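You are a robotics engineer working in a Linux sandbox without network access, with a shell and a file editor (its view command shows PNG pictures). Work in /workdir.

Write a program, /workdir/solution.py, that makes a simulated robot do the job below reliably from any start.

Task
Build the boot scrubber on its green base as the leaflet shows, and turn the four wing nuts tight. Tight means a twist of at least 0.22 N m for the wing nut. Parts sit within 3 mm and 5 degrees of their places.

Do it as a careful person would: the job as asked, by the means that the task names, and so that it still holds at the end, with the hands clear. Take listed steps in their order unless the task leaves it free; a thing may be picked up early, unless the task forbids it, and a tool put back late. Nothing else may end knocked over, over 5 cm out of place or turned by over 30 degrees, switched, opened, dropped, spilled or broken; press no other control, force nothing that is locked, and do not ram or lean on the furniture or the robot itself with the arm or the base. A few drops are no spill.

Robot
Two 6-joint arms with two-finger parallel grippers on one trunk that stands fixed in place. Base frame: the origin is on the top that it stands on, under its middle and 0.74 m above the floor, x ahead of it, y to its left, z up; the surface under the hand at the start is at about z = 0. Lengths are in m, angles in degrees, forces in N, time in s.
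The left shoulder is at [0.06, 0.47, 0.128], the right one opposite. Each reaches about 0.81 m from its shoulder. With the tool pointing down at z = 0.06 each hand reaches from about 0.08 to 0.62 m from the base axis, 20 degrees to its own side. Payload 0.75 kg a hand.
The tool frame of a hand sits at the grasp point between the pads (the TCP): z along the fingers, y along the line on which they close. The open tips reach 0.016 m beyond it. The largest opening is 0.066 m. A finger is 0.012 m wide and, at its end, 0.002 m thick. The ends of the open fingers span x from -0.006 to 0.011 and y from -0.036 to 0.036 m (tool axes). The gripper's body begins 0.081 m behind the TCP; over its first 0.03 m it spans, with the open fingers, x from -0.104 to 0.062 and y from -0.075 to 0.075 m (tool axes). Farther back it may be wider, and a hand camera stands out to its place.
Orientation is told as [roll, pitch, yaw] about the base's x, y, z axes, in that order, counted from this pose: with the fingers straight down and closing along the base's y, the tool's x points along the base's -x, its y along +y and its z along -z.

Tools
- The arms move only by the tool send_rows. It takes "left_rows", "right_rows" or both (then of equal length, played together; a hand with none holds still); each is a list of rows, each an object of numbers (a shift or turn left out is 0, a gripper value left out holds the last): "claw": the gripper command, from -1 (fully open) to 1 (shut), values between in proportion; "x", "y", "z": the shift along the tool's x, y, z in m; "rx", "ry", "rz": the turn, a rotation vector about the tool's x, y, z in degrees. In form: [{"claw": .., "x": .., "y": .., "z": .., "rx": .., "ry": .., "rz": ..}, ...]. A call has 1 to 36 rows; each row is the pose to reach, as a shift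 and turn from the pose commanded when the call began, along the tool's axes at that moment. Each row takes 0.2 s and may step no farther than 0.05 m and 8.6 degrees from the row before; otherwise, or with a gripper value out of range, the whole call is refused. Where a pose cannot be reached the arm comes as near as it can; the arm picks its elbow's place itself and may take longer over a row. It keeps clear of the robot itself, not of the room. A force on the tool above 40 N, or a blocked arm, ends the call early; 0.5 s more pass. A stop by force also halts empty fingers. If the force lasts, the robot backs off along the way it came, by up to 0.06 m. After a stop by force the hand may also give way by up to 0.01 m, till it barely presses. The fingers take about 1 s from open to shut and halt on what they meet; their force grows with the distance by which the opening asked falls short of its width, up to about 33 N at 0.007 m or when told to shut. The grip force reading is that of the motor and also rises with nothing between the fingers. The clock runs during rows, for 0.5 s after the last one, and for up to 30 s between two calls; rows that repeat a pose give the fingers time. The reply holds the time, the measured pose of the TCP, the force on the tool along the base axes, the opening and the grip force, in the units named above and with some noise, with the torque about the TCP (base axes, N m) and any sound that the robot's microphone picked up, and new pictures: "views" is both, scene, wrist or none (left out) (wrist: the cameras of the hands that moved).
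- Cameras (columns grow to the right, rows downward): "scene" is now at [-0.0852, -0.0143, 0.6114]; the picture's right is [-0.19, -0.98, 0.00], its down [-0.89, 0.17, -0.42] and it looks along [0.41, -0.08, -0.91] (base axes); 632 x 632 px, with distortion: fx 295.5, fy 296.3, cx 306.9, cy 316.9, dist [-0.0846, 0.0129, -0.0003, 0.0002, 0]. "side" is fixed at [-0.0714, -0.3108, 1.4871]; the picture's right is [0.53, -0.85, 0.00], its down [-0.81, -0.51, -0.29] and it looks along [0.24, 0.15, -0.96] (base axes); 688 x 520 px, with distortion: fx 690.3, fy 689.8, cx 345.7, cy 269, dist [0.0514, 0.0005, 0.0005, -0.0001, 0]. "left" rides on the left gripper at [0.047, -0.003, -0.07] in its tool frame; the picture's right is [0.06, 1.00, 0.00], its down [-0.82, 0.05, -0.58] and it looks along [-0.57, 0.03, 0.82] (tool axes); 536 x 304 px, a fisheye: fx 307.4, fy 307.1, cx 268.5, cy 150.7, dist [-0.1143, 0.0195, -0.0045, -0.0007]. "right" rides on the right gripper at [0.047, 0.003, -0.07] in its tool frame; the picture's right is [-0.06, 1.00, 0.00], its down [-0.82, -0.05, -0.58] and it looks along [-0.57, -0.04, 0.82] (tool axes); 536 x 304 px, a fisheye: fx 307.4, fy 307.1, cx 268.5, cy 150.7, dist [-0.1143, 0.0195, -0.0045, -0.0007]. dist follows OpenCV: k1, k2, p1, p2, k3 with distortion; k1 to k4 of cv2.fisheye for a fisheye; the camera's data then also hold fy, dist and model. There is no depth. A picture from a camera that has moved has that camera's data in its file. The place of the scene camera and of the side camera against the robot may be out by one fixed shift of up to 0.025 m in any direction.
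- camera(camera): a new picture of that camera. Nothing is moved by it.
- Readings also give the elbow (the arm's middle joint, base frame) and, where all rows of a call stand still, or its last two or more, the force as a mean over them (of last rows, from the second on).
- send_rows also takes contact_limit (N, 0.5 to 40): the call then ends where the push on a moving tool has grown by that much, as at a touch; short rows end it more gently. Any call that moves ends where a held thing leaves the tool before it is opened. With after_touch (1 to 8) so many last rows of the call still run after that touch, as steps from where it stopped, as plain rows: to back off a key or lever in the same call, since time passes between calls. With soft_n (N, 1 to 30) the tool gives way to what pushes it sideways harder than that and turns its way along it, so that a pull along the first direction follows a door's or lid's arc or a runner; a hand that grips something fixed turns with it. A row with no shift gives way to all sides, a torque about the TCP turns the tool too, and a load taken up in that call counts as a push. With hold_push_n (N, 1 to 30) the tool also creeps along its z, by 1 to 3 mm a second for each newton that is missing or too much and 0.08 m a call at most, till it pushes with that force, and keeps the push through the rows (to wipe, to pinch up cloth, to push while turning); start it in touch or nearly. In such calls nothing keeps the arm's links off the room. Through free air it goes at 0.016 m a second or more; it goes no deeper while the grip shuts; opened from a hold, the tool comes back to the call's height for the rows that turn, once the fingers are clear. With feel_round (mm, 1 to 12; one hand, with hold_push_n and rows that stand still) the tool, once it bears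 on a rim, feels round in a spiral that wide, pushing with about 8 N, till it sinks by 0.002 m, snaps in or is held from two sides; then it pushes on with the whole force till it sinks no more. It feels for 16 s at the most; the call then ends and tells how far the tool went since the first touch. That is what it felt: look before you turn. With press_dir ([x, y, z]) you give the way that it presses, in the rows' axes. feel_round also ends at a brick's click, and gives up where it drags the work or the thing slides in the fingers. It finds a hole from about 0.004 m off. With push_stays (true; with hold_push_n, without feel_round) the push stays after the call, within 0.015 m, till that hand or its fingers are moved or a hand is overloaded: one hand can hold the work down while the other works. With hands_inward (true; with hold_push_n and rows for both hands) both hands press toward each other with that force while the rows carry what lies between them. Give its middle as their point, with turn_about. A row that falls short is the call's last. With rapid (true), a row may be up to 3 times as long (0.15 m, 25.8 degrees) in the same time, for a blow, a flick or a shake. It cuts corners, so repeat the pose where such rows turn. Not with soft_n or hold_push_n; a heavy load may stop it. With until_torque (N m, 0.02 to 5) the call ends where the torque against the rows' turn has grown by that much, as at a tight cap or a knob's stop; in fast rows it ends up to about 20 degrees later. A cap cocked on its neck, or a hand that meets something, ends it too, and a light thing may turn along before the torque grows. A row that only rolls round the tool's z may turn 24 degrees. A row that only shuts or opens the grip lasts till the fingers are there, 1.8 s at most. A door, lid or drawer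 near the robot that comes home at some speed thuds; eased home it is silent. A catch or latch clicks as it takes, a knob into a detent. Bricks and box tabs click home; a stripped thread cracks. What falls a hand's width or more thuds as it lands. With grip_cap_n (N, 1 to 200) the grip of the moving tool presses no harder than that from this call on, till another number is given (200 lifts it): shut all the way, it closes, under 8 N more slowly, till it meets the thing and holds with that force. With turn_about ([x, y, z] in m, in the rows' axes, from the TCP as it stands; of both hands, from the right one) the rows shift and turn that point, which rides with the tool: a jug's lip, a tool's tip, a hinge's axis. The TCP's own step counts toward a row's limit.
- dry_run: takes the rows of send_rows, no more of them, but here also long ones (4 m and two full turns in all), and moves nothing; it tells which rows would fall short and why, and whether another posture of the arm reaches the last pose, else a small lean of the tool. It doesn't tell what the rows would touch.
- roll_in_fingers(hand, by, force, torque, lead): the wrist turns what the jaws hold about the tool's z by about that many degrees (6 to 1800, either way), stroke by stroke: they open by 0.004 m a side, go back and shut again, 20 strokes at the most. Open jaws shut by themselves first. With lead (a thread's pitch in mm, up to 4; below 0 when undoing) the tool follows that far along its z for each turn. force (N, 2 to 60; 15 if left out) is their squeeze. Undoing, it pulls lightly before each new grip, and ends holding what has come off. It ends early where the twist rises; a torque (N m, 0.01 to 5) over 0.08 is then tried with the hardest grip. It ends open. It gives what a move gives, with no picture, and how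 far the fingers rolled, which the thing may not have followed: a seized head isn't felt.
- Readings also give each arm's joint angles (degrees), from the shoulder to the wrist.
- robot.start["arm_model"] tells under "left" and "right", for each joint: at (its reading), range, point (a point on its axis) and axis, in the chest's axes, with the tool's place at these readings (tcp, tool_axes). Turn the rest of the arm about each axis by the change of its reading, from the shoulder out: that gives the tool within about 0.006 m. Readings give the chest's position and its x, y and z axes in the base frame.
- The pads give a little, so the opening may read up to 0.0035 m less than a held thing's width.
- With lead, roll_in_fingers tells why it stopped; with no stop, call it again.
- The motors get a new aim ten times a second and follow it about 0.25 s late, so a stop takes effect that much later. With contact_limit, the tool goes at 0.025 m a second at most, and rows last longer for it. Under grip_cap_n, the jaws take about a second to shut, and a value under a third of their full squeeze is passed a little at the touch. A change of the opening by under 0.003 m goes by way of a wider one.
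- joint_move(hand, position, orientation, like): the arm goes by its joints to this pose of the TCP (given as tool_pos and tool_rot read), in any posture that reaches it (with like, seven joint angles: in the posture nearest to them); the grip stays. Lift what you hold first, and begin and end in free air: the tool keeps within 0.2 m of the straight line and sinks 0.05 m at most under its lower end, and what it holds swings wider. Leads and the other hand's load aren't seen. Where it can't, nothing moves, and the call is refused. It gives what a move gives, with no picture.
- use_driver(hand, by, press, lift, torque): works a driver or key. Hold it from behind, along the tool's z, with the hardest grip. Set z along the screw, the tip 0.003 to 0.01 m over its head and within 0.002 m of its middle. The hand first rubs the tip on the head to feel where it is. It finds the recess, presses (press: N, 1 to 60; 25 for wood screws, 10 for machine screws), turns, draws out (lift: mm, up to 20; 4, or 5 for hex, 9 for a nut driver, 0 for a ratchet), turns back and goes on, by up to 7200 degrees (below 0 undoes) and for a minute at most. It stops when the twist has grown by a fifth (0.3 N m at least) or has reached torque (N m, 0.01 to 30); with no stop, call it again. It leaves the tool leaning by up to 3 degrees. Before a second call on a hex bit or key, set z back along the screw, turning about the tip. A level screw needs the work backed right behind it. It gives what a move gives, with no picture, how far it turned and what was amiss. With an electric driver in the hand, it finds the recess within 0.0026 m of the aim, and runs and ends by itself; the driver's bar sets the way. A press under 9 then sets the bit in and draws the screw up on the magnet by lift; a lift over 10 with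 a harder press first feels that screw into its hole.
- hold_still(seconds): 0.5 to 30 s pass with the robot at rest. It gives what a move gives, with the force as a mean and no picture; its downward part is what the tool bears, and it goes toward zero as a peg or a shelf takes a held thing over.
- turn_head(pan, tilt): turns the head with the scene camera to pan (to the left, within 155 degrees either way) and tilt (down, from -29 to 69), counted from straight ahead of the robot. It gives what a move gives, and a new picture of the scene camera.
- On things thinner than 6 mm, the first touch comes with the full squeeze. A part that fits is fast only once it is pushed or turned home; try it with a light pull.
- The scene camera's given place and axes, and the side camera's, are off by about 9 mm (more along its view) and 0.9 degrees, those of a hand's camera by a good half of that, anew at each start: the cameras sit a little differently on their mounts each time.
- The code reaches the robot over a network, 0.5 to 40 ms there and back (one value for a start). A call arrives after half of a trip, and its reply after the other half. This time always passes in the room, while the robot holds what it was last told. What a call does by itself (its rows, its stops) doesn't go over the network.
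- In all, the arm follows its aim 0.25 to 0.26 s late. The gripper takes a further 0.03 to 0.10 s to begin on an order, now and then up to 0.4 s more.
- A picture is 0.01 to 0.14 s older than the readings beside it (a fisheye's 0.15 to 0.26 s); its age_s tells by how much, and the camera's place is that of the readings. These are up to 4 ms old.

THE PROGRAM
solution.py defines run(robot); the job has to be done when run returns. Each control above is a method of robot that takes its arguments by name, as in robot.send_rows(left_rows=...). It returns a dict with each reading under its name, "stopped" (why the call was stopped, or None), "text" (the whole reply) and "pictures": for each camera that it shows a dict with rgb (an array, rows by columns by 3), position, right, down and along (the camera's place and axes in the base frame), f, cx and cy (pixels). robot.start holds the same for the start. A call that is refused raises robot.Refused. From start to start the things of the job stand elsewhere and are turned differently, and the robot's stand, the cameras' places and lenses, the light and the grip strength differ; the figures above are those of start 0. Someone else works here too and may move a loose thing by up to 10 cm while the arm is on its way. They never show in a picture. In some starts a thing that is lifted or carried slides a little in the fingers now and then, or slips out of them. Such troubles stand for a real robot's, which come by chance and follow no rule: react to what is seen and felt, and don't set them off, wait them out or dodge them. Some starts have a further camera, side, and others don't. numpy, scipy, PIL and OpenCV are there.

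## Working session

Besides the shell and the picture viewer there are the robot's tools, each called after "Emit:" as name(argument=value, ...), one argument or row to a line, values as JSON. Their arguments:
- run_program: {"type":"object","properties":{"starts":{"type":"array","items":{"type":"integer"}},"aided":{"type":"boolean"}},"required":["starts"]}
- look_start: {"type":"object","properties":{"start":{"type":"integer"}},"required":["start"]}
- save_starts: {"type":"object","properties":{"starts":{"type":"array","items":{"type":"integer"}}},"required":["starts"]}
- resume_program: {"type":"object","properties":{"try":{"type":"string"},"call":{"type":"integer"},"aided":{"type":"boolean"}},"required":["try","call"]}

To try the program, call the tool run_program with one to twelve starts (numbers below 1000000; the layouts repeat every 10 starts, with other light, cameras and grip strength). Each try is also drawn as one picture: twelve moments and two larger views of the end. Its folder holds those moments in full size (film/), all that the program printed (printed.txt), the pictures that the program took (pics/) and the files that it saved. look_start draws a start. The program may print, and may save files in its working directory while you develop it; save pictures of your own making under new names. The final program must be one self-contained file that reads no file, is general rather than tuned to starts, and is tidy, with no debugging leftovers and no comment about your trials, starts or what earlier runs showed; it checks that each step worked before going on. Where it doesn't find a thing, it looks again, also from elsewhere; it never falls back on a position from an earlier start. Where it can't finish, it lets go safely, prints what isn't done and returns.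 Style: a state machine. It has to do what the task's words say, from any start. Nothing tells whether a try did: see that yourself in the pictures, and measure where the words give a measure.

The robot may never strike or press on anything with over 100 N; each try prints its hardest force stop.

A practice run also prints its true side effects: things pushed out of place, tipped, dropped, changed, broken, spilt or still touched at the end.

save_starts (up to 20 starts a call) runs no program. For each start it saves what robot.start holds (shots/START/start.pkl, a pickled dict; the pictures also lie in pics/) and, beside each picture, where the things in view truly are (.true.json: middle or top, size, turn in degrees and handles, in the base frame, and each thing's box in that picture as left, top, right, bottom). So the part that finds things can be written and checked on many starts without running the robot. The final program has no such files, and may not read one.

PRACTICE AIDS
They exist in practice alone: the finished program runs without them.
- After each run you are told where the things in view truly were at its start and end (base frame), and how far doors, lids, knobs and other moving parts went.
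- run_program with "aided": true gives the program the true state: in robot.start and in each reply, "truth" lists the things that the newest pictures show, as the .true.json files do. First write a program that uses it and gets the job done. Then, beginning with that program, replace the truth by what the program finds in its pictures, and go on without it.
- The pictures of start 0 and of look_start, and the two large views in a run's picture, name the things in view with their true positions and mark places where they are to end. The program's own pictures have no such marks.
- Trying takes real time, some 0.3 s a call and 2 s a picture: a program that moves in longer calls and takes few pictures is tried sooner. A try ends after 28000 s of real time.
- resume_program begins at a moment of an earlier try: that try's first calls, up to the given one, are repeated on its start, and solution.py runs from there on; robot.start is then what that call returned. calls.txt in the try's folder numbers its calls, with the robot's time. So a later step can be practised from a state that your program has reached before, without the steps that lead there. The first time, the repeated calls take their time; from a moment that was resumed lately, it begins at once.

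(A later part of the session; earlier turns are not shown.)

```bash
cd /workdir; cat src/a_head.py src/b_kinematics.py src/c_solids.py src/d_vision.py
```

```text
"""Builds the boot scrubber on its green base with two soft arms and three cameras."""

import functools
import itertools

import cv2
import numpy as np
from scipy import ndimage
from scipy.optimize import least_squares
from scipy.spatial import ConvexHull
from scipy.spatial.transform import Rotation

MM = 0.001
DEG = np.pi / 180
X, Y, Z = np.eye(3)


# ---------------------------------------------------------------- poses (4 x 4 matrices)

def pose(position=(0, 0, 0), rotation=None):
    result = np.eye(4)
    result[:3, 3] = position
    if rotation is not None:
        result[:3, :3] = rotation
    return result


def turn(vector):
    """Rotation matrix of a rotation vector."""
    return cv2.Rodrigues(np.asarray(vector, float))[0]


def turn_vector(rotation):
    return Rotation.from_matrix(rotation[:3, :3]).as_rotvec()


def flat_pose(x, y, z, yaw):
    return pose((x, y, z), turn(Z * yaw))


def inverse(frame):
    return pose(-frame[:3, :3].T @ frame[:3, 3], frame[:3, :3].T)


def carry(frame, points):
    return np.asarray(points, float) @ frame[:3, :3].T + frame[:3, 3]


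def nudged(frame, step):
    """The pose shifted by step[:3] and turned about its own origin by step[3:], in outer axes."""
    return pose(frame[:3, 3] + step[:3], turn(step[3:]) @ frame[:3, :3])


def gap(frame, other):
    """The step that nudges `other` into `frame`."""
    return np.r_[frame[:3, 3] - other[:3, 3], turn_vector(frame[:3, :3] @ other[:3, :3].T)]


def raised(frame, height):
    return pose(Z * height) @ frame


def yaw_of(frame):
    return np.arctan2(frame[1, 0], frame[0, 0])


def wrap(angle, period=2 * np.pi):
    return (angle + period / 2) % period - period / 2


def norm(vectors):
    return np.linalg.norm(vectors, axis=-1)


def unit(vectors):
    return vectors / np.maximum(norm(vectors), 1e-12)[..., None]


# ---------------------------------------------------------------- the arms' build

SHOULDERS = {"left": np.array([0.06, 0.47, 0.128]), "right": np.array([0.06, -0.47, 0.128])}
UPPER_ARM, FOREARM, HAND = np.array([0.06, 0.0, 0.3]), 0.3, 0.1997
LINKS = ((Z, 0 * X), (Y, 0 * X), (Y, UPPER_ARM), (X, FOREARM * X), (Y, 0 * X), (X, 0 * X))
LINK_TO_TOOL = pose(HAND * X, [[0, 0, 1], [0, 1, 0], [-1, 0, 0]])
DOWN = np.diag([-1.0, 1.0, -1.0])
LOWEST = np.array([-165, -80, 22, -120, 12, -166]) * DEG
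HIGHEST = np.array([165, 66, 165, 120, 119, 166]) * DEG


def link_poses(side, joints):
    """The poses of the six links and, last, of the tool."""
    frames = [pose(SHOULDERS[side])]
    for (axis, offset), angle in zip(LINKS, joints - np.array([0, 0, np.pi / 2, 0, 0, 0])):
        frames.append(frames[-1] @ pose(offset, turn(axis * angle)))
    return frames[1:] + [frames[-1] @ LINK_TO_TOOL]


def tool_pose(side, joints):
    return link_poses(side, joints)[-1]


def joints_for(side, tool):
    """Joint angles (elbow up, wrist bent down) that give the tool's pose; NaN beyond the reach."""
    wrist = tool[:3, 3] - HAND * tool[:3, 2] - SHOULDERS[side]
    upper, kink = norm(UPPER_ARM), np.arctan2(UPPER_ARM[0], UPPER_ARM[2])
    cosine = (wrist @ wrist - upper ** 2 - FOREARM ** 2) / (2 * upper * FOREARM)
    if abs(cosine) > 1:
        return np.full(6, np.nan)
    bend, waist = np.arccos(cosine), np.arctan2(wrist[1], wrist[0])
    shoulder = (np.arctan2(np.hypot(wrist[0], wrist[1]), wrist[2]) - kink
                - np.arctan2(FOREARM * np.sin(bend), upper + FOREARM * cosine))
    forearm = turn(Z * waist) @ turn(Y * (shoulder + bend + kink - np.pi / 2))
    rest = forearm.T @ tool[:3, :3] @ LINK_TO_TOOL[:3, :3].T
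    return np.array([waist, shoulder, bend + kink, np.arctan2(rest[1, 0], -rest[2, 0]),
                     np.arccos(np.clip(rest[0, 0], -1, 1)), np.arctan2(rest[0, 1], rest[0, 2])])


def jacobian(side, joints):
    """How the tool shifts and turns per radian of each joint."""
    *links, tool = link_poses(side, joints)
    axes = np.array([link[:3, :3] @ axis for link, (axis, _) in zip(links, LINKS)])
    return np.r_[np.cross(axes, [tool[:3, 3] - link[:3, 3] for link in links]).T, axes.T]


def read_pose(reply, side):
    rotation = Rotation.from_euler("xyz", reply[side + "_tool_rot"], degrees=True).as_matrix()
    return pose(reply[side + "_tool_pos"], rotation @ DOWN)


# ---------------------------------------------------------------- shapes

TABLE, GREEN, WOOD, BLACK, RED, YELLOW, HOLE, CLUTTER, PAPER, STEEL, BLADE, RIDGE = range(12)
COLOURS = np.array([(200, 190, 160), (55, 100, 68), (200, 152, 105), (38, 38, 38), (105, 30, 24),
                    (165, 125, 30), (12, 9, 6), (0, 0, 0), (215, 205, 190)] + [(150, 160, 160)] * 3, np.float32)


class Solid:
    """A convex piece of one material. Only `sharp` pieces have an outline worth fitting."""

    def __init__(self, corners, material, sharp=True):
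        self.corners, self.material, self.sharp = np.asarray(corners, float), material, sharp
        hull = ConvexHull(self.corners)
        _, first, face = np.unique(hull.equations.round(5) + 0.0, axis=0, return_index=True,
                                   return_inverse=True)
        self.planes = hull.equations[first]
        edges = [(*np.delete(hull.simplices[i], k), face[i], face[j])
                 for i, neighbours in enumerate(hull.neighbors) for k, j in enumerate(neighbours)
                 if i < j and face[i] != face[j]]
        edges = np.array(edges)
        self.ends, self.faces = self.corners[edges[:, :2]], self.planes[edges[:, 2:]]
        self.middle = (self.corners.min(0) + self.corners.max(0)) / 2
        self.radius = norm(self.corners - self.middle).max()
        self.wire = np.unique(self.edge_points(max(10 * MM, self.radius / 20)).round(6), axis=0)

    def distance(self, points):
        """A lower bound of each point's distance from the piece; below zero inside it."""
        return (points @ self.planes[:, :3].T + self.planes[:, 3]).max(-1)

    def edge_points(self, spacing):
        counts = np.ceil(norm(self.ends[:, 1] - self.ends[:, 0]) / spacing).astype(int) + 1
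        return np.concatenate([np.linspace(a, b, count) for (a, b), count in zip(self.ends, counts)])

    def entry(self, eye, rays):
        """How far each unit ray from the eye runs before it enters (inf if it misses)."""
        depth = np.full(len(rays), np.inf)
        offset = self.middle - eye
        near = np.flatnonzero(offset @ offset - np.maximum(rays @ offset, 0) ** 2 < self.radius ** 2)
        if len(near):
            slope = rays[near] @ self.planes[:, :3].T + 1e-12
            reach = -(self.planes[:, :3] @ eye + self.planes[:, 3]) / slope
            enter = np.where(slope < 0, reach, 0).max(1)
            leave = np.where(slope > 0, reach, np.inf).min(1)
            depth[near] = np.where(enter < leave, enter, np.inf)
        return depth


def box(xs, ys, zs, material, sharp=True):
    return Solid(np.array(list(itertools.product(xs, ys, zs))) * MM, material, sharp)


def lathe(x, y, profile, material, sides=16, sharp=True):
    """An upright round piece; the profile lists (radius, height) in mm."""
    angles = np.arange(sides) * 2 * np.pi / sides
    swell = 2 / (1 + np.cos(np.pi / sides))
    return Solid(np.array([(x + swell * r * np.cos(a), y + swell * r * np.sin(a), z)
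                           for r, z in profile for a in angles]) * MM, material, sharp)


def plate(outline, ys, material, sharp=True):
    """A piece with the same (x, z) outline between two y, in mm."""
    return Solid(np.array([(x, y, z) for x, z in outline for y in ys]) * MM, material, sharp)


def mouth(x, y, z, radius, material=HOLE):
    """The opening of a hole in a top face."""
    return lathe(x, y, [(radius, z - 0.05), (radius, z + 0.05)], material)


class Body:
    def __init__(self, solids, frame):
        self.solids, self.frame = solids, frame

    def outline(self, eye):
        """Ends, inner point and material of the edges that bound each piece as seen from the eye."""
        local = np.r_[carry(inverse(self.frame), eye), 1]
        ends, inner, material = [np.zeros((0, 2, 3))], [np.zeros((0, 3))], [np.zeros(0, int)]
        for solid in self.solids:
            if solid.sharp:
                front = solid.faces @ local > 0
                ends.append(solid.ends[front[:, 0] != front[:, 1]])
                inner.append(np.tile(solid.middle, (len(ends[-1]), 1)))
                material.append(np.full(len(ends[-1]), solid.material))
        return np.concatenate(ends), np.concatenate(inner), np.concatenate(material)

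    def corners(self):
        return carry(self.frame, np.concatenate([solid.corners for solid in self.solids]))


class Crowd:
    """Bodies that stand still, made ready for asking how near others come to them."""

    def __init__(self, bodies):
        self.pieces = [(solid, inverse(body.frame), carry(body.frame, solid.wire))
                       for body in bodies for solid in body.solids if solid.material not in (HOLE, RIDGE)]
        self.lows = np.array([wire.min(0) for _, _, wire in self.pieces]).reshape(-1, 3)
        self.highs = np.array([wire.max(0) for _, _, wire in self.pieces]).reshape(-1, 3)

    def clearance(self, bodies, enough=0.03):
        """The least distance of the bodies from the crowd, or `enough` if it is more."""
        for solid, back, wire in Crowd(bodies).pieces:
            apart = np.maximum(self.lows - wire.max(0), wire.min(0) - self.highs).max(1)
            for i in np.flatnonzero(apart < max(enough, 0)):
                other, other_back, other_wire = self.pieces[i]
                enough = min(enough, other.distance(carry(other_back, wire)).min(),
                             solid.distance(carry(back, other_wire)).min())
        return enough


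def cast(bodies, eye, rays):
    """Distance to and material of the first thing that each ray meets."""
    depth, material = np.full(len(rays), np.inf), np.full(len(rays), TABLE)
    for body in bodies:
        local_eye, local_rays = carry(inverse(body.frame), eye), rays @ body.frame[:3, :3]
        for solid in body.solids:
            entry = solid.entry(local_eye, local_rays)
            closer = entry < depth
            depth[closer], material[closer] = entry[closer], solid.material
    return depth, material


# ---------------------------------------------------------------- pictures and model fitting

TONES = np.array([(0.33, 0.33, 0.33), (1.0, -1.0, 0.0), (0.5, 0.5, -1.0)], np.float32)


class View:
    """A picture with its lens and the best known pose of its camera."""

    def __init__(self, picture, frame=None):
        self.rgb = np.asarray(picture["rgb"], np.uint8)
        self.tones = cv2.transform(cv2.GaussianBlur(self.rgb.astype(np.float32), (0, 0), 0.7), TONES)
        self.focal = np.array([picture["f"], picture.get("fy", picture["f"])])
        self.centre = np.array([picture["cx"], picture["cy"]])
        self.dist = np.asarray(picture.get("dist", np.zeros(5)), float)
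        self.fisheye = picture.get("model") == "fisheye"
        axes = np.array([picture["right"], picture["down"], picture["along"]], float).T
        self.given = pose(picture["position"], Rotation.from_matrix(axes).as_matrix())
        self.frame = self.given if frame is None else frame
        self.screens = []

    @property
    def eye(self):
        return self.frame[:3, 3]

    def project(self, points):
        local = carry(inverse(self.frame), points)
        if self.fisheye:
            off_axis = np.maximum(norm(local[..., :2]), 1e-9)
            angle = np.arctan2(off_axis, local[..., 2])
            bent = angle * np.polyval(np.r_[self.dist[3::-1], 1], np.minimum(angle, 1.3) ** 2)
            plane = local[..., :2] * (bent / off_axis)[..., None]
        else:
            k1, k2, p1, p2, k3 = self.dist
            x, y = np.moveaxis(local[..., :2] / np.maximum(local[..., 2:], 1e-3), -1, 0)
            r2 = np.minimum(x * x + y * y, 3.0)
            scale = 1 + r2 * (k1 + r2 * (k2 + r2 * k3))
            plane = np.stack([x * scale + 2 * p1 * x * y + p2 * (r2 + 2 * x * x),
                              y * scale + 2 * p2 * x * y + p1 * (r2 + 2 * y * y)], -1)
        return plane * self.focal + self.centre

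    def rays(self, pixels):
        plane = ((np.asarray(pixels, float) - self.centre) / self.focal).reshape(-1, 1, 2)
        undistort = cv2.fisheye.undistortPoints if self.fisheye else cv2.undistortPoints
        plane = undistort(plane, np.eye(3), self.dist).reshape(-1, 2)
        return unit(np.c_[plane, np.ones(len(plane))]) @ self.frame[:3, :3].T

    def on_level(self, pixels, height):
        rays = self.rays(pixels)
        return self.eye + rays * ((height - self.eye[2]) / np.minimum(rays[:, 2:], -1e-3))

    def shows(self, pixels, margin=3):
        size = np.array(self.rgb.shape[1::-1]) - 1
        inside = ((pixels >= margin) & (pixels <= size - margin)).all(-1)
        return inside & (norm(pixels - self.centre) < 285) if self.fisheye else inside

    def sample(self, image, pixels):
        grid = np.asarray(pixels, np.float32).reshape(len(pixels), -1, 2)
        values = cv2.remap(image, grid, None, cv2.INTER_LINEAR, borderMode=cv2.BORDER_REPLICATE)
        return values.reshape(pixels.shape[:-1] + image.shape[2:])

    def silhouette(self, bodies, grow=0):
        mask = np.zeros(self.rgb.shape[:2], np.uint8)
        for body in bodies:
            for solid in body.solids:
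                points = carry(body.frame, solid.wire)
                points = points[unit(points - self.eye) @ self.frame[:3, 2] > 0.3]
                if len(points) > 2:
                    cv2.fillConvexPoly(mask, cv2.convexHull(self.project(points).round().astype(np.int32)), 1)
        return cv2.dilate(mask, np.ones((2 * grow + 1, 2 * grow + 1), np.uint8)) > 0

    def labels(self):
        """Each pixel's material, judged by its colour against that of the table around it."""
        logs = np.log(cv2.GaussianBlur(self.rgb.astype(np.float32), (0, 0), 0.8) + 12)
        tint = cv2.transform(logs, np.array([(1 / 3, 1 / 3, 1 / 3), (1, -1, 0), (0, 1, -1)], np.float32))
        small = cv2.resize(tint, None, fx=0.25, fy=0.25, interpolation=cv2.INTER_AREA)
        pixels = np.indices(small.shape[:2])[::-1].reshape(2, -1).T * 4 + 1.5
        seen = (on_table(self.on_level(pixels, 0)) & self.shows(pixels)).reshape(small.shape[:2])
        pale = small[seen & (abs(small - (5.2, 0.05, 0.16)) < (0.8, 0.14, 0.13)).all(-1)]
        table = np.broadcast_to(commonest(pale) if len(pale) else (5.2, 0.05, 0.16), small.shape)
        for _ in range(3):
            plain = (seen & (abs(small - table) < (0.5, 0.045, 0.028)).all(-1)).astype(np.float32)[..., None]
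            weight = cv2.GaussianBlur(plain, (0, 0), 10)[..., None]
            table = (cv2.GaussianBlur(small * plain, (0, 0), 10) + 1e-3 * table) / (weight + 1e-3)
        light, reddish, yellowish = np.moveaxis(tint - cv2.resize(table, tint.shape[1::-1]), -1, 0)
        rules = ((RED, (reddish > 0.33) & (yellowish < 0.3)),
                 (YELLOW, (yellowish > 0.33) & (reddish > -0.05)),
                 (GREEN, (reddish < -0.2) & (yellowish > -0.1) & (light < -0.3)),
                 (BLACK, (light < -1.05) | ((light < -0.6) & (yellowish < -0.04))),
                 (WOOD, (reddish > 0.065) & (yellowish > 0.065)),
                 (STEEL, (yellowish < -0.04) & (reddish + yellowish < -0.11)),
                 (PAPER, yellowish < -0.035),
                 (TABLE, (abs(reddish + 0.03) < 0.1) & (yellowish < 0.065) & (light > -0.6)))
        return np.select([rule for _, rule in rules], [name for name, _ in rules], CLUTTER).astype(np.uint8)


def on_table(points):
    return (points[..., 0] > 0.03) & (points[..., 0] < 0.72) & (abs(points[..., 1]) < 0.74)


def commonest(tints):
    """The middle of the densest cluster of hues."""
    counts, *bins = np.histogram2d(tints[:, 1], tints[:, 2], 50, ((-0.15, 0.35),) * 2)
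    peak = np.unravel_index(ndimage.gaussian_filter(counts, 1.5).argmax(), counts.shape)
    distance = norm(tints[:, 1:] - (bins[0][peak[0]], bins[1][peak[1]]))
    return np.median(tints[distance <= distance.min() + 0.03], 0)


class Edges:
    """Points on a body's visible outline, with the colour step expected across each."""

    def __init__(self, view, body, scene, spacing=4.0, clearance=3.0):
        self.view, self.body = view, body
        ends, inner, material = body.outline(view.eye)
        ends_seen = view.project(carry(body.frame, ends))
        length = np.minimum(norm(ends_seen[:, 1] - ends_seen[:, 0]), 600) / spacing
        count = np.maximum(np.round(length), 1).astype(int)
        edge = np.repeat(np.arange(len(ends)), count)
        along = (np.arange(len(edge)) - np.repeat(np.cumsum(count) - count, count) + 0.5) / count[edge]
        run = ends[edge, 1] - ends[edge, 0]
        points = ends[edge, 0] + run * along[:, None]
        pixels = view.project(carry(body.frame, points))
        tangent = unit(view.project(carry(body.frame, points + unit(run) * 1e-4)) - pixels)
        inward = view.project(carry(body.frame, points + unit(inner[edge] - points) * 1e-4)) - pixels
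        normal = tangent[:, ::-1] * (1, -1)
        normal *= -np.sign((normal * inward).sum(1))[:, None]
        self.points, self.pixels, self.normal = points, pixels, normal
        self.weight, self.inside = np.minimum(length / count, 1)[edge], material[edge]
        self.outside = np.full(len(edge), TABLE)
        self.whole = self.weight.sum()
        self.keep(view.shows(pixels) & (self.weight > 0.02))
        if len(self.points):
            self.drop_hidden(list(scene) + view.screens, clearance)

    def keep(self, chosen):
        for name in ("points", "pixels", "normal", "weight", "inside", "outside"):
            setattr(self, name, getattr(self, name)[chosen])

    def drop_hidden(self, scene, clearance):
        view = self.view
        distance = norm(carry(self.body.frame, self.points) - view.eye)
        offsets = np.array([-clearance, -0.3, 1.5, clearance])[:, None, None]
        rays = view.rays(self.pixels + offsets * self.normal)
        depth, material = (a.reshape(4, -1) for a in cast(scene, view.eye, rays))
        covered = (depth < distance - 4 * MM) & (material != self.inside)
        self.outside = material[2]
        self.keep(~covered.any(0) & (material[1] == self.inside) & (depth[1] > distance - 12 * MM)
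                  & (material[2] != self.inside) & (material[2:] != CLUTTER).all(0))

    def response(self, pixels):
        """How well the picture steps as expected at pixels of shape (edge points, any, 2)."""
        view, normal = self.view, self.normal[:, None]
        side = normal[..., ::-1] * (1.2, -1.2)
        step = sum(view.sample(view.tones, pixels + shift - normal * 0.8)
                   - view.sample(view.tones, pixels + shift + normal * 0.8) for shift in (-side, 0, side)) / 3
        size = norm(step)
        expected = unit((COLOURS[self.inside] - COLOURS[self.outside]) @ TONES.T)
        agreement = np.maximum((step * expected[:, None]).sum(-1) / np.maximum(size, 1e-6), 0) ** 2
        mirror = (self.inside >= STEEL) | (self.outside >= STEEL)
        return size * np.where(mirror[:, None], 0.7, agreement)

    def search(self, reach):
        """The best step across each edge point: its offset in pixels and the trust in it."""
        offsets = np.arange(-reach - 0.5, reach + 0.6, 0.5)
        score = self.response(self.pixels[:, None] + offsets[:, None] * self.normal[:, None])
        left, middle, right = score[:, :-2], score[:, 1:-1], score[:, 2:]
        peaks = np.where((middle >= left) & (middle > right), middle, 0)
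        best = (np.sqrt(peaks) * np.exp(-0.5 * (offsets[1:-1] / reach) ** 2)).argmax(1)
        rows = np.arange(len(best))
        left, middle, right, peak = (a[rows, best] for a in (left, middle, right, peaks))
        fraction = np.clip(0.5 * (right - left) / np.maximum(2 * middle - left - right, 1e-6), -0.5, 0.5)
        return offsets[1:-1][best] + 0.5 * fraction, np.clip((peak - 3) / 12, 0, 1)

    def best_shift(self, reach, stride=2):
        """The shift of the whole outline in the picture that suits best, and its score."""
        steps = np.arange(-reach, reach + 0.1, stride)
        shifts = np.array(list(itertools.product(steps, steps)))
        score = self.weight @ np.minimum(self.response(self.pixels[:, None] + shifts), 20)
        return shifts[score.argmax()], score.max()

    def slopes(self):
        """How far each point moves across its edge in the picture per metre of shift."""
        world = carry(self.body.frame, self.points)
        moved = self.view.project(world[:, None] + np.eye(3) * 1e-5) - self.view.project(world)[:, None]
        return (moved * self.normal[:, None]).sum(-1) / 1e-5


class Belief:
    """A pose to be fitted, shared by views or bodies and tied to where it is believed to be.

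    The doubt is given along and about the axes of `pivot`, a pose that rides with the owners."""

    def __init__(self, owners, shift, tilt, pivot=None):
        self.owners = owners
        self.start = self.pivot = owners[0].frame if pivot is None else pivot
        self.sigma = np.r_[np.broadcast_to(shift, 3), np.broadcast_to(tilt, 3)]
        self.covariance = np.diag(self.sigma ** 2)

    def strain(self):
        return gap(inverse(self.start) @ self.pivot, pose()) / self.sigma

    def apply(self, step):
        moved = self.pivot @ nudged(pose(), step)
        for owner in self.owners:
            owner.frame = moved @ inverse(self.pivot) @ owner.frame
        self.pivot = moved


def fit(sightings, beliefs, reaches=(6, 3, 2)):
    """Moves the believed poses till the outlines of (view, body, scene) lie on the pictures' edges.

    Returns, for each sighting, the length of outline that matched and the length looked for."""
    sigma = np.concatenate([belief.sigma for belief in beliefs])
    support = np.zeros((len(sightings), 2))
    for reach in reaches:
        found = []
        for index, sighting in enumerate(sightings):
            edges = Edges(*sighting)
            support[index] = 0, edges.weight.sum()
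            if len(edges.points):
                offset, trust = edges.search(reach)
                found.append((index, edges, edges.pixels + offset[:, None] * edges.normal, trust, edges.slopes()))
        for scale in (reach / 2, reach / 3, reach / 4):
            matrix = np.eye(len(sigma))
            vector = -np.concatenate([belief.strain() for belief in beliefs])
            for index, edges, target, trust, slopes in found:
                world = carry(edges.body.frame, edges.points)
                miss = ((target - edges.view.project(world)) * edges.normal).sum(1)
                jacobian = np.zeros((len(miss), len(sigma)))
                for i, belief in enumerate(beliefs):
                    sign = (edges.body in belief.owners) - (edges.view in belief.owners)
                    if sign:
                        axes, lever = belief.pivot[:3, :3], np.cross(world - belief.pivot[:3, 3], slopes)
                        jacobian[:, 6 * i:6 * i + 6] = sign * np.c_[slopes @ axes, lever @ axes] * belief.sigma
                weight = edges.weight * trust / (1 + (miss / scale) ** 2) ** 2
                matrix += jacobian.T @ (jacobian * weight[:, None])
                vector += jacobian.T @ (weight * miss)
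                support[index, 0] = edges.weight @ ((trust > 0.25) & (abs(miss) < 1))
            covariance = np.linalg.inv(matrix)
            step, covariance = covariance @ vector * sigma, covariance * np.outer(sigma, sigma)
            for i, belief in enumerate(beliefs):
                belief.apply(step[6 * i:6 * i + 6])
                belief.covariance = covariance[6 * i:6 * i + 6, 6 * i:6 * i + 6]
    return support


def search_pose(sightings, pivot, spans, steps):
    """Tries the sighted body at a grid of shifts and turns about the pivot, and leaves it at the best."""
    body = sightings[0][1]
    grid = np.array(list(itertools.product(*(np.arange(-round(span / step), round(span / step) + 1) * step
                                             for span, step in zip(spans, steps)))))
    moves = np.tile(np.eye(4), (len(grid), 1, 1))
    moves[:, :3, 3], moves[:, :3, :3] = grid[:, :3], Rotation.from_rotvec(grid[:, 3:]).as_matrix()
    frames = pivot @ moves @ inverse(pivot) @ body.frame
    score = -norm(grid / (np.array(spans) + 1e-6))
    for sighting in sightings:
        edges = Edges(*sighting, spacing=8)
        for first in range(0, len(frames) if len(edges.points) else 0, 1000):
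            some = slice(first, first + 1000)
            points = np.einsum("mij,nj->nmi", frames[some, :3, :3], edges.points) + frames[some, :3, 3]
            score[some] += edges.weight @ np.minimum(edges.response(edges.view.project(points)), 20)
    body.frame = frames[score.argmax()]


def share(support):
    """The part of the outline looked for that was found."""
    return support[..., 0].sum() / (support[..., 1].sum() + 3)
```

```bash
cd /workdir; cat src/e_parts.py src/f_search.py src/g_arm.py src/h_kinds.py
```

```text
# ---------------------------------------------------------------- the kit and the hands (mm)

SIGNS = (-1, 1)
STUDS = [(68 * a, 112 * b) for a in SIGNS for b in SIGNS]
STUD_TOP, PIN_TOP, FEET = 121, 20, 3 * MM
BASE = ([box((-94.7, 94.7), (-134.6, 134.6), (0, 6), GREEN)]
        + [lathe(x, y, [(10.4, 6), (10.4, 22)], GREEN) for x, y in STUDS]
        + [lathe(x, y, [(3.75, 22), (3.75, STUD_TOP - 0.8), (3, STUD_TOP)], STEEL) for x, y in STUDS]
        + [lathe(68 * a, y, [(2.5, 6), (2.5, PIN_TOP - 2), (1, PIN_TOP)], STEEL, 12)
           for a in SIGNS for y in (-69, -23, 23, 69)])


def sole_brush(colour):
    return [box((-85, 85), (-14, 14), (0, 16), WOOD), box((-46, 46), (-11, 11), (16, 45), colour, False),
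            *(mouth(68 * a, 0, 16, 3.3) for a in SIGNS)]


SCRAPER_BAR = [box((-128, 128), (-13, 13), (0, 4), STEEL), box((-91, 91), (10, 13), (4, 31.9), BLADE),
               box((-91, 91), (10, 13), (31.9, 32), RIDGE), *(mouth(112 * a, 0, 4, 4.4, RIDGE) for a in SIGNS)]
SIDE_BRUSH = [box((-85, 85), (-17, 17), (0, 40), WOOD), box((-50, 50), (17, 46), (4, 36), YELLOW, False),
              *(mouth(68 * a, 0, 40, 4.4) for a in SIGNS)]
COVER_STRIP = [box((-85, 85), (-14, 14), (0, 8), GREEN), *(mouth(68 * a, 0, 8, 4.4) for a in SIGNS)]
RACK = [box((38 * a, 52 * a), (-22, 22), (-14, -3), CLUTTER, False) for a in SIGNS]
SPACER_TUBE = [lathe(0, 0, [(10.9, 0), (10.9, 35)], BLACK, 24), mouth(0, 0, 35, 4.5)]
WING = np.array([(8, 2), (15, 5.5), (19.5, 14), (19.3, 17), (17.3, 19), (13.5, 17.7), (8, 11.5)])
WING_NUT = [lathe(0, 0, [(8.8, 0), (8.5, 11.9)], STEEL), mouth(0, 0, 12, 8.5, RIDGE), mouth(0, 0, 12.1, 4.4),
            *(plate(WING * (a, 1), (-1.8, 1.8), BLADE) for a in SIGNS)]
LEAFLET = [plate([(0, 0), (157, 260), (165, 255), (10, 0)], (-217, 217), PAPER)]
PALM = [box((-20, 20), (-75, 75), (-110, -81), CLUTTER, False), box((-38, 32), (-30, 30), (-225, -95), CLUTTER, False),
        box((-104, -38), (-22, 22), (-140, -98), CLUTTER, False), box((20, 62), (-12, 12), (-92, -72), CLUTTER, False)]
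ARM_FOOT = [lathe(0, 0, [(108, -128), (108, -120), (72, -50)], CLUTTER, 8, False),
            box((-200, -60), (-50, 50), (-128, -60), CLUTTER, False)]
ARM_LINKS = ([box((-32, 32), (-58, 58), (-55, 18), CLUTTER, False)],
             [box((-24, 24), (-42, 42), (-15, 318), CLUTTER, False), box((-24, 80), (-52, 52), (255, 322), CLUTTER, False)],
             [box((-20, 205), (-48, 48), (-22, 24), CLUTTER, False)],
             [box((-100, 18), (-36, 36), (-22, 24), CLUTTER, False)])
POLE = [plate([(-27, 0), (27, 0), (-90, 450), (-170, 450)], (-27, 27), CLUTTER, False), lathe(0, 0, [(50, 0), (50, 30)], CLUTTER, 8, False)]


def finger(side, sections, material):
    """The finger on the given side of a shut hand, from (z, x span, y span) sections."""
    return Solid(np.array([(x, side * y, z) for z, xs, ys in sections for x in xs for y in ys]) * MM,
                 material, material != CLUTTER)


FINGER_TIP = [(16, (-1.4, 8.6), (0, 1.6)), (-25, (-16.3, 16.7), (4.1, 19.5))]
FINGER_ROOT = [(-25, (-17, 17.5), (4, 20)), (-58, (-28, 28), (2, 28)), (-81, (-22, 22), (0, 40))]
FINGER_TIPS = {side: [finger(side, FINGER_TIP, BLACK)] for side in SIGNS}
FINGERS = {side: [finger(side, FINGER_TIP, CLUTTER), finger(side, FINGER_ROOT, CLUTTER)] for side in SIGNS}


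def finger_bodies(tool, opening, shapes=FINGERS):
    return [Body(shapes[side], tool @ pose(side * opening / 2 * Y)) for side in SIGNS]


def arm_bodies(side, joints, opening):
    *links, tool = link_poses(side, joints)
    return [Body(ARM_FOOT, pose(SHOULDERS[side])), *map(Body, ARM_LINKS, links), Body(PALM, tool),
            *finger_bodies(tool, opening)]


# ---------------------------------------------------------------- finding things by their colours

REWARDS = np.zeros((12, 12), np.float32)
REWARDS[:, TABLE] = -1
REWARDS[np.diag_indices(12)] = 1
REWARDS[TABLE] = np.where(np.arange(12) == TABLE, 0, -1)
REWARDS[TABLE, CLUTTER] = REWARDS[CLUTTER] = 0
REWARDS[STEEL, (PAPER, GREEN)] = 0.5
REWARDS[BLADE, (TABLE, PAPER, STEEL)] = (0, 0.7, 1)
REWARDS[PAPER, STEEL] = -1


class Pattern:
    """Points inside a shape, level by level, with the material that a camera should see there."""

    def __init__(self, slices, spacing, period=2 * np.pi):
        """A slice is (material, share of the score, x span, y span, z), in mm."""
        self.groups = []
        for material, share, xs, ys, z in slices:
            axes = [np.linspace(*span, max(2, round(abs(span[1] - span[0]) / spacing) + 1)) for span in (xs, ys)]
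            points = np.array(list(itertools.product(*axes))) * MM
            self.groups.append((material, share / len(points), points, z * MM))
        self.anchor = self.groups[0][2].mean(0)
        radius = max(norm(points).max() for _, _, points, _ in self.groups)
        self.yaw_step, self.period = min(5 * MM / radius, 20 * DEG), period


class Ground:
    """The pictures' labels laid out flat over a patch of the table, at any height."""

    def __init__(self, views, centre=(0.375, 0.0), half=(0.5, 0.9), cell=4 * MM):
        self.views, self.cell, self.labels = views, cell, [view.labels.copy() for view in views]
        self.corner = np.asarray(centre, float)[:2] - half
        self.shape = tuple(np.round(2 * np.broadcast_to(half, 2) / cell).astype(int))
        self.cells = self.corner + cell * np.indices(self.shape).reshape(2, -1).T
        self.pixels = {}
        for view, labels in zip(views, self.labels):
            labels[view.silhouette(view.screens, 4)] = CLUTTER

    def explain(self, bodies, grow=2):
        """Takes known things out of the search."""
        for view, labels in zip(self.views, self.labels):
            labels[view.silhouette(bodies, grow)] = CLUTTER

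    def crop_to_table(self):
        """Takes the wall and the floor out of the search."""
        for view, labels in zip(self.views, self.labels):
            _, patches, stats, _ = cv2.connectedComponentsWithStats(
                cv2.erode((labels == TABLE).astype(np.uint8), np.ones((3, 3), np.uint8)))
            pixels = np.argwhere((stats[:, cv2.CC_STAT_AREA] > 1500)[patches] & (patches > 0))[:, ::-1]
            inside = np.zeros_like(labels)
            if len(pixels):
                cv2.fillConvexPoly(inside, cv2.convexHull(pixels.astype(np.int32)), 1)
            labels[cv2.erode(inside, np.ones((5, 5), np.uint8)) == 0] = CLUTTER

    def layer(self, height):
        height = round(height, 3)
        if height not in self.pixels:
            points = np.c_[self.cells, np.full(len(self.cells), height)]
            index, best, first = np.full(len(points), -1, np.int32), np.full(len(points), 0.4), 0
            for view in self.views:
                pixels, central = view.project(points), unit(points - view.eye) @ view.frame[:3, 2]
                better = view.shows(pixels) & (central > best)
                index[better] = first + np.round(pixels[better]) @ (1, view.rgb.shape[1])
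                best[better], first = central[better], first + view.labels.size
            self.pixels[height] = index
        return np.concatenate([labels.ravel() for labels in self.labels] + [[CLUTTER]])[self.pixels[height]]

    def best(self, pattern, level=0.0, allowed=on_table, yaws=None):
        """The best score and pose of a pattern that rests at the given level.

        The middle of the pattern's first slice has to lie on its own colour, at an allowed place."""
        rewards = [REWARDS[material][self.layer(level + z)] * share for material, share, _, z in pattern.groups]
        anchor = pattern.anchor
        seeds = np.flatnonzero((rewards[0] > 0) & allowed(self.cells))
        seeds = seeds[::len(seeds) // 1500 + 1]
        if yaws is None:
            yaws = np.arange(0, pattern.period, pattern.yaw_step)
        best = (-1.0, None)
        for yaw in yaws if len(seeds) else ():
            spin = turn(Z * yaw)[:2, :2]
            score = 0
            for reward, (_, _, points, _) in zip(rewards, pattern.groups):
                steps = np.round((points - anchor) @ spin.T / self.cell).astype(int) @ (self.shape[1], 1)
                score = score + reward.take(seeds[:, None] + steps, mode="clip").sum(1)
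            if score.max() > best[0]:
                middle = self.cells[seeds[score > score.max() - 0.01]]
                middle = middle[norm(middle - self.cells[seeds[score.argmax()]]) < 15 * MM].mean(0)
                best = (score.max(), flat_pose(*(middle - spin @ anchor), level, yaw))
        return best


def agreement(view, body, scene):
    """How well the picture's colours suit the body where it should show: from -1 to 1."""
    pixels = np.argwhere(view.silhouette([body]) & ~view.silhouette(view.screens, 3))[:, ::-1]
    pixels = pixels[::len(pixels) // 700 + 1]
    pixels = pixels[view.shows(pixels)]
    if len(pixels) < 10:
        return 0.0
    rays = view.rays(pixels)
    depth, material = cast([body], view.eye, rays)
    visible = np.isfinite(depth) & (depth <= cast(scene, view.eye, rays)[0])
    return REWARDS[material, view.labels[pixels[:, 1], pixels[:, 0]]][visible].sum() / (visible.sum() + 1)


def surround(x, y, share, z=0):
    """Slices of bare table on the four sides of a shape."""
    return [(TABLE, share / 4, xs, ys, z) for a in SIGNS
            for xs, ys in (((a * x, a * x), (-y / 2, y / 2)), ((-x / 2, x / 2), (a * y, a * y)))]


def sole_pattern(colour):
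    return Pattern([(colour, 0.25, (-42, 42), (-8, 8), 40), (colour, 0.25, (-42, 42), (-8, 8), 22),
                    (WOOD, 0.25, (-81, -54), (-10, 10), 12), (WOOD, 0.25, (54, 81), (-10, 10), 12)], 9, np.pi)


BASE_PATTERN = Pattern([(GREEN, 0.2, (-8, 8), (-8, 8), 6), (GREEN, 0.8, (-90, 90), (-130, 130), 6)], 20, np.pi)
SIDE_PATTERN = Pattern([(YELLOW, 0.4, (-45, 45), (22, 42), 33), (WOOD, 0.4, (-81, 81), (-13, 13), 38),
                        (WOOD, 0.2, (-81, 81), (-13, 13), 12)], 11)
STRIP_PATTERN = Pattern([(GREEN, 1.0, (-82, 82), (-11, 11), 6)], 8, np.pi)
BAR_PATTERN = Pattern([(STEEL, 0.3, (100, 125), (-10, 10), 3), (STEEL, 0.3, (-125, -100), (-10, 10), 3),
                       (BLADE, 0.2, (-90, 90), (-9, 6), 3), (BLADE, 0.2, (-90, 90), (11.5, 11.5), 31)], 8)
SPACER_PATTERN = Pattern([(BLACK, 0.5, (-4, 4), (-4, 4), 28), (BLACK, 0.5, (-4, 4), (-4, 4), 6),
                          *surround(38, 38, 0.8, 18)], 4, 1 * DEG)
NUT_PATTERN = Pattern([(STEEL, 0.7, (-5, 5), (-5, 5), 8), (BLADE, 0.15, (11, 17), (0, 0), 14),
                       (BLADE, 0.15, (-17, -11), (0, 0), 14), *surround(30, 30, 0.8, 8)], 4, np.pi)
LEAFLET_PATTERN = Pattern([(PAPER, 0.1, (6, 10), (-4, 4), 12)]
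                          + [(PAPER, 0.3, (0.6 * z,) * 2, (-205, 205), z) for z in (12, 130, 250)], 20)


# ---------------------------------------------------------------- driving one arm

WIDE_OPEN, EMPTY = 0.066, 1.5 * MM
PAD = np.array([3.6, 0, 16]) * MM
FRICTION = np.array([0.26, 0, 0, 0.15, 0.1, 0.15]) * DEG
SAG_PER_TORQUE, FRICTION_PER_SAG = 0.155 * DEG, 0.64
JOINT_SIGNS = {"left": np.array([-1, 1, 1, -1, 1, -1]), "right": np.ones(6)}


class Setback(Exception):
    """A step did not work out; the state machine decides how to go on."""


def between(start, end, fractions):
    step = gap(end, start)
    return [nudged(start, step * fraction) for fraction in fractions]


def eased(count):
    """Fractions of a way that start and end gently."""
    return (1 - np.cos(np.linspace(0, np.pi, int(np.ceil(count * np.pi / 2)) + 2)[1:])) / 2


class Arm:
    """Knows where an arm truly is, and brings it to a pose in spite of its soft joints."""

    def __init__(self, robot, side):
        self.robot, self.side = robot, side
        self.lens = View(robot.start["pictures"][side])
        self.given_mount = inverse(read_pose(robot.start, side)) @ self.lens.given
        self.mount, self.offsets = self.given_mount, np.zeros(6)
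        self.finger_sighting, self.base_sightings = None, []
        self.load, self.trim = 0.0, np.zeros((2, 6))
        self.note(robot.start)
        self.lose_aim()

    def note(self, reply):
        self.reply, self.opening = reply, reply[self.side + "_opening"]
        self.reading = joints_for(self.side, read_pose(reply, self.side))

    def lose_aim(self):
        """After a stop the commanded pose is only known roughly."""
        self.aim, self.aim_known = self.reading + self.lag_band(self.reading).mean(0), False

    @property
    def joints(self):
        return self.reading + self.offsets

    @property
    def tool(self):
        return tool_pose(self.side, self.joints)

    def effort(self, tool, start=None):
        """Roughly the seconds that the way to a pose takes."""
        change = abs(joints_for(self.side, tool) - (self.joints if start is None else start))
        return (change / DEG / (20, 20, 20, 30, 30, 30)).max()

    def bodies(self, joints=None, opening=None):
        return arm_bodies(self.side, self.joints if joints is None else joints,
                          self.opening if opening is None else opening)

    def reaches(self, tool, margin=2 * DEG):
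        reading = joints_for(self.side, tool) - self.offsets
        return bool(((reading > LOWEST + margin) & (reading < HIGHEST - margin)).all())

    def leaned(self, tool):
        """The pose, leaned about the fingertips as little as it takes to be within easy reach."""
        tip = carry(tool, PAD)
        axis = np.cross(unit((tip - SHOULDERS[self.side]) * (1, 1, 0)), Z)
        for angle in np.arange(0, 8, 0.25) * DEG:
            result = pose(tip, turn(axis * angle)) @ pose(-tip) @ tool
            if joints_for(self.side, result)[2] - self.offsets[2] > 33 * DEG:
                break
        return result

    def look(self):
        view = View(self.robot.camera(camera=self.side)["pictures"][self.side])
        self.reading = joints_for(self.side, view.given @ inverse(self.given_mount))
        view.frame, view.screens = self.tool @ self.mount, finger_bodies(self.tool, self.opening)
        return view

    def imagine(self, tool):
        """The camera as it would stand with the open hand at a pose; its picture is not to be used."""
        self.lens.frame, self.lens.screens = tool @ self.mount, finger_bodies(tool, WIDE_OPEN)
        return self.lens

    def lag_band(self, joints):
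        """By how much the command has to lead a joint that moves down (first row) or up."""
        links = link_poses(self.side, joints)
        outward = links[0][:3, 0]
        elbow, wrist, tool = ((links[i][:3, 3] - SHOULDERS[self.side]) @ outward for i in (2, 4, 6))
        moments = 0.86 * wrist + (0.41 + self.load) * tool + np.array([0.81, -1.27 - self.load]) * elbow
        sag = np.r_[0, -SAG_PER_TORQUE * 9.81 * moments, 0, 0, 0]
        friction = FRICTION + FRICTION_PER_SAG * abs(sag)
        return sag + np.outer(SIGNS, friction) + self.trim

    def send(self, aims, opening=None, **options):
        """Sends commanded joint angles as rows. Returns why the call was stopped, if it was."""
        back = inverse(tool_pose(self.side, self.aim))
        rows = []
        for aim in aims:
            step = (gap(back @ tool_pose(self.side, aim), pose()) / (1, 1, 1, DEG, DEG, DEG)).round(6)
            rows.append(dict(zip(("x", "y", "z", "rx", "ry", "rz"), map(float, step))))
        if opening is not None:
            rows[0]["claw"] = float(np.clip(1 - 2 * opening / WIDE_OPEN, -1, 1))
        self.note(self.robot.send_rows(**{self.side + "_rows": rows}, **options))
        self.aim = aims[-1]
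        if self.reply["stopped"] or any("out of reach" in key for key in self.reply):
            self.lose_aim()
        return self.reply["stopped"]

    def play(self, path, opening=None, free=True, **options):
        """Follows true joint angles. A move through free air also teaches how the joints lag."""
        last, (low, high) = self.reading, self.lag_band(self.reading)
        slack = np.clip((self.aim - last - low) / np.maximum(high - low, 1e-4), 0, 1)
        aims = []
        for joints in np.array(path) - self.offsets:
            slack = np.clip(slack + (joints - last) / (0.12 * DEG), 0, 1)
            low, high = self.lag_band(joints)
            aims.append(joints + low + slack * (high - low))
            last = joints
        if np.isnan(aims).any():
            raise Setback("a pose is out of reach")
        for first in range(0, len(aims), 36):
            stopped = self.send(aims[first:first + 36], opening, **options)
            if stopped:
                return stopped
        if free:
            short = np.clip(last - self.reading, -0.5 * DEG, 0.5 * DEG)
            self.trim = np.clip(self.trim + 0.6 * np.array([slack < 0.2, slack > 0.8]) * short, -DEG, DEG)
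        return None

    def glide(self, tool, speed=0.1, **options):
        """Moves in a straight line."""
        if not self.aim_known and options.get("free", True):
            self.renew_aim()
        step = gap(tool, self.tool)
        count = max(norm(step[:3]) / (0.2 * speed), norm(step[3:]) / (6.5 * DEG))
        poses = between(self.tool, tool, eased(count)) + [tool]
        return self.play([joints_for(self.side, frame) for frame in poses], **options)

    def swing(self, waypoints, **options):
        """Moves through free air by the joints."""
        if not self.aim_known:
            self.renew_aim()
        path = [self.joints]
        for joints in waypoints:
            start, change = path[-1], joints - path[-1]
            rates = np.array([jacobian(self.side, start + change * f) @ change for f in (0, 0.25, 0.5, 0.75, 1)])
            count = max(norm(rates[:, :3]).max() / 0.042, norm(rates[:, 3:]).max() / (7.2 * DEG))
            path += [start + change * fraction for fraction in eased(count)]
        return self.play(path[1:] + path[-1:], **options)

    def renew_aim(self):
        frame = tool_pose(self.side, self.aim)
        angles = Rotation.from_matrix(frame[:3, :3] @ DOWN).as_euler("xyz", degrees=True)
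        like = np.insert(self.aim * JOINT_SIGNS[self.side] / DEG, 2, 0)
        self.note(self.robot.joint_move(hand=self.side, position=frame[:3, 3].tolist(),
                                        orientation=angles.tolist(), like=like.tolist()))
        self.aim_known = not self.reply["stopped"]

    def settle(self, tool, points, tolerance, tries=4):
        """Corrects the pose till the given points of the tool's frame are near enough to their places."""
        for attempt in range(tries + 1):
            miss = carry(tool, points) - carry(self.tool, points)
            miss = norm(miss * (1, 1, 0.4)).max()
            if miss < tolerance or attempt == tries:
                return miss
            self.glide(tool, 0.01)

    def set_opening(self, opening):
        self.send([self.aim], opening)
        return self.opening


# ---------------------------------------------------------------- the kinds of part and their places

class Grip:
    """A way to hold a part: the middle of the fingertips goes to `point` (mm, in the part's frame)."""

    def __init__(self, point, width, slack, yaw, tilt, cost):
        rotation = turn(Z * yaw) @ turn(Y * tilt) @ DOWN
        tip = np.array(point) * MM + Z * 5 * MM * abs(np.sin(tilt))
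        self.tool = pose(tip - rotation @ PAD, rotation)
        self.width, self.opening = width * MM, (width + 2 * slack) * MM
        self.tilt, self.cost = abs(tilt), cost + abs(tilt) / (10 * DEG)


def grips(points, width, slack, yaws=(0, 180), tilts=(0, 8, -8, 16, -16, 26, -26, 36, -36, 45, -45)):
    return [Grip(point, width, slack, yaw * DEG, tilt * DEG, 1.5 * rank ** 0.5)
            for rank, point in enumerate(points) for yaw in yaws for tilt in tilts]


class Kind:
    def __init__(self, name, solids, pattern, least_score, mass, holes, turns, holds, seats, level=0):
        """`turns` are the yaws that leave the part looking the same; seats are (x, y, z, yaw) on the base."""
        self.name, self.solids, self.pattern, self.least_score = name, solids, pattern, least_score
        self.mass, self.level = mass, level * MM
        self.holes = np.outer(holes, X) * MM
        self.peg = (PIN_TOP if seats[0][2] < PIN_TOP else STUD_TOP) * MM
        self.turns = [flat_pose(0, 0, 0, yaw * DEG) for yaw in turns]
        self.grips = sorted(holds, key=lambda grip: grip.cost)
        self.seats = [flat_pose(x * MM, y * MM, z * MM, yaw * DEG) for x, y, z, yaw in seats]


def sole_kind(name, colour, y):
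    return Kind(name + " sole brush", sole_brush(colour), sole_pattern(colour), 0.4, 0.07, (-68, 68), (0, 180),
                grips([(x, 0, 7) for x in (0, 36, -36, 64, -64)], 28, 7), [(0, a * y, 6, 0) for a in SIGNS])


ROUND = range(0, 360, 30)
BLACK_SOLE, RED_SOLE = sole_kind("black", BLACK, 69), sole_kind("red", RED, 23)
BAR = Kind("scraper bar", SCRAPER_BAR, BAR_PATTERN, 0.35, 0.2, (-112, 112), (0,),
           grips([(x, 11.5, 14) for x in (0, 40, -40, 72, -72)], 3, 9), [(68 * a, 0, 22, -90 * a) for a in SIGNS])
SPACER = Kind("spacer tube", SPACER_TUBE, SPACER_PATTERN, 0.3, 0.02, (0,), ROUND,
              grips([(0, 0, 16)], 21.8, 8, ROUND), [(x, y, 26, 0) for x, y in STUDS])
SIDE = Kind("side brush", SIDE_BRUSH, SIDE_PATTERN, 0.45, 0.16, (-68, 68), (0,),
            grips([(64 * a, 0, z) for z in (18, 30) for a in SIGNS], 34, 7), [(0, 112 * a, 61, 90 + 90 * a) for a in SIGNS])
STRIP = Kind("cover strip", COVER_STRIP, STRIP_PATTERN, 0.55, 0.04, (-68, 68), (0, 180),
             grips([(x, 0, 1.5) for x in (0, 24, -24)], 28, 6), [(0, 112 * a, 101, 0) for a in SIGNS], level=14)
NUT = Kind("wing nut", WING_NUT, NUT_PATTERN, 0.45, 0.02, (0,), ROUND,
           grips([(0, 0, 3)], 17.5, 7), [(x, y, 109, 0) for x, y in STUDS])
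STEPS = ((RED_SOLE, BLACK_SOLE), (BAR,), (SPACER,), (SIDE,), (STRIP,), (NUT,))
SEARCH_ORDER = (SIDE, RED_SOLE, BLACK_SOLE, STRIP, BAR, SPACER, NUT)


class Part(Body):
    def __init__(self, kind, frame):
        super().__init__(kind.solids, frame)
        self.kind, self.seat = kind, None

    def is_among(self, parts, radius):
        return any(part.kind is self.kind and norm(part.frame[:2, 3] - self.frame[:2, 3]) < radius for part in parts)
```

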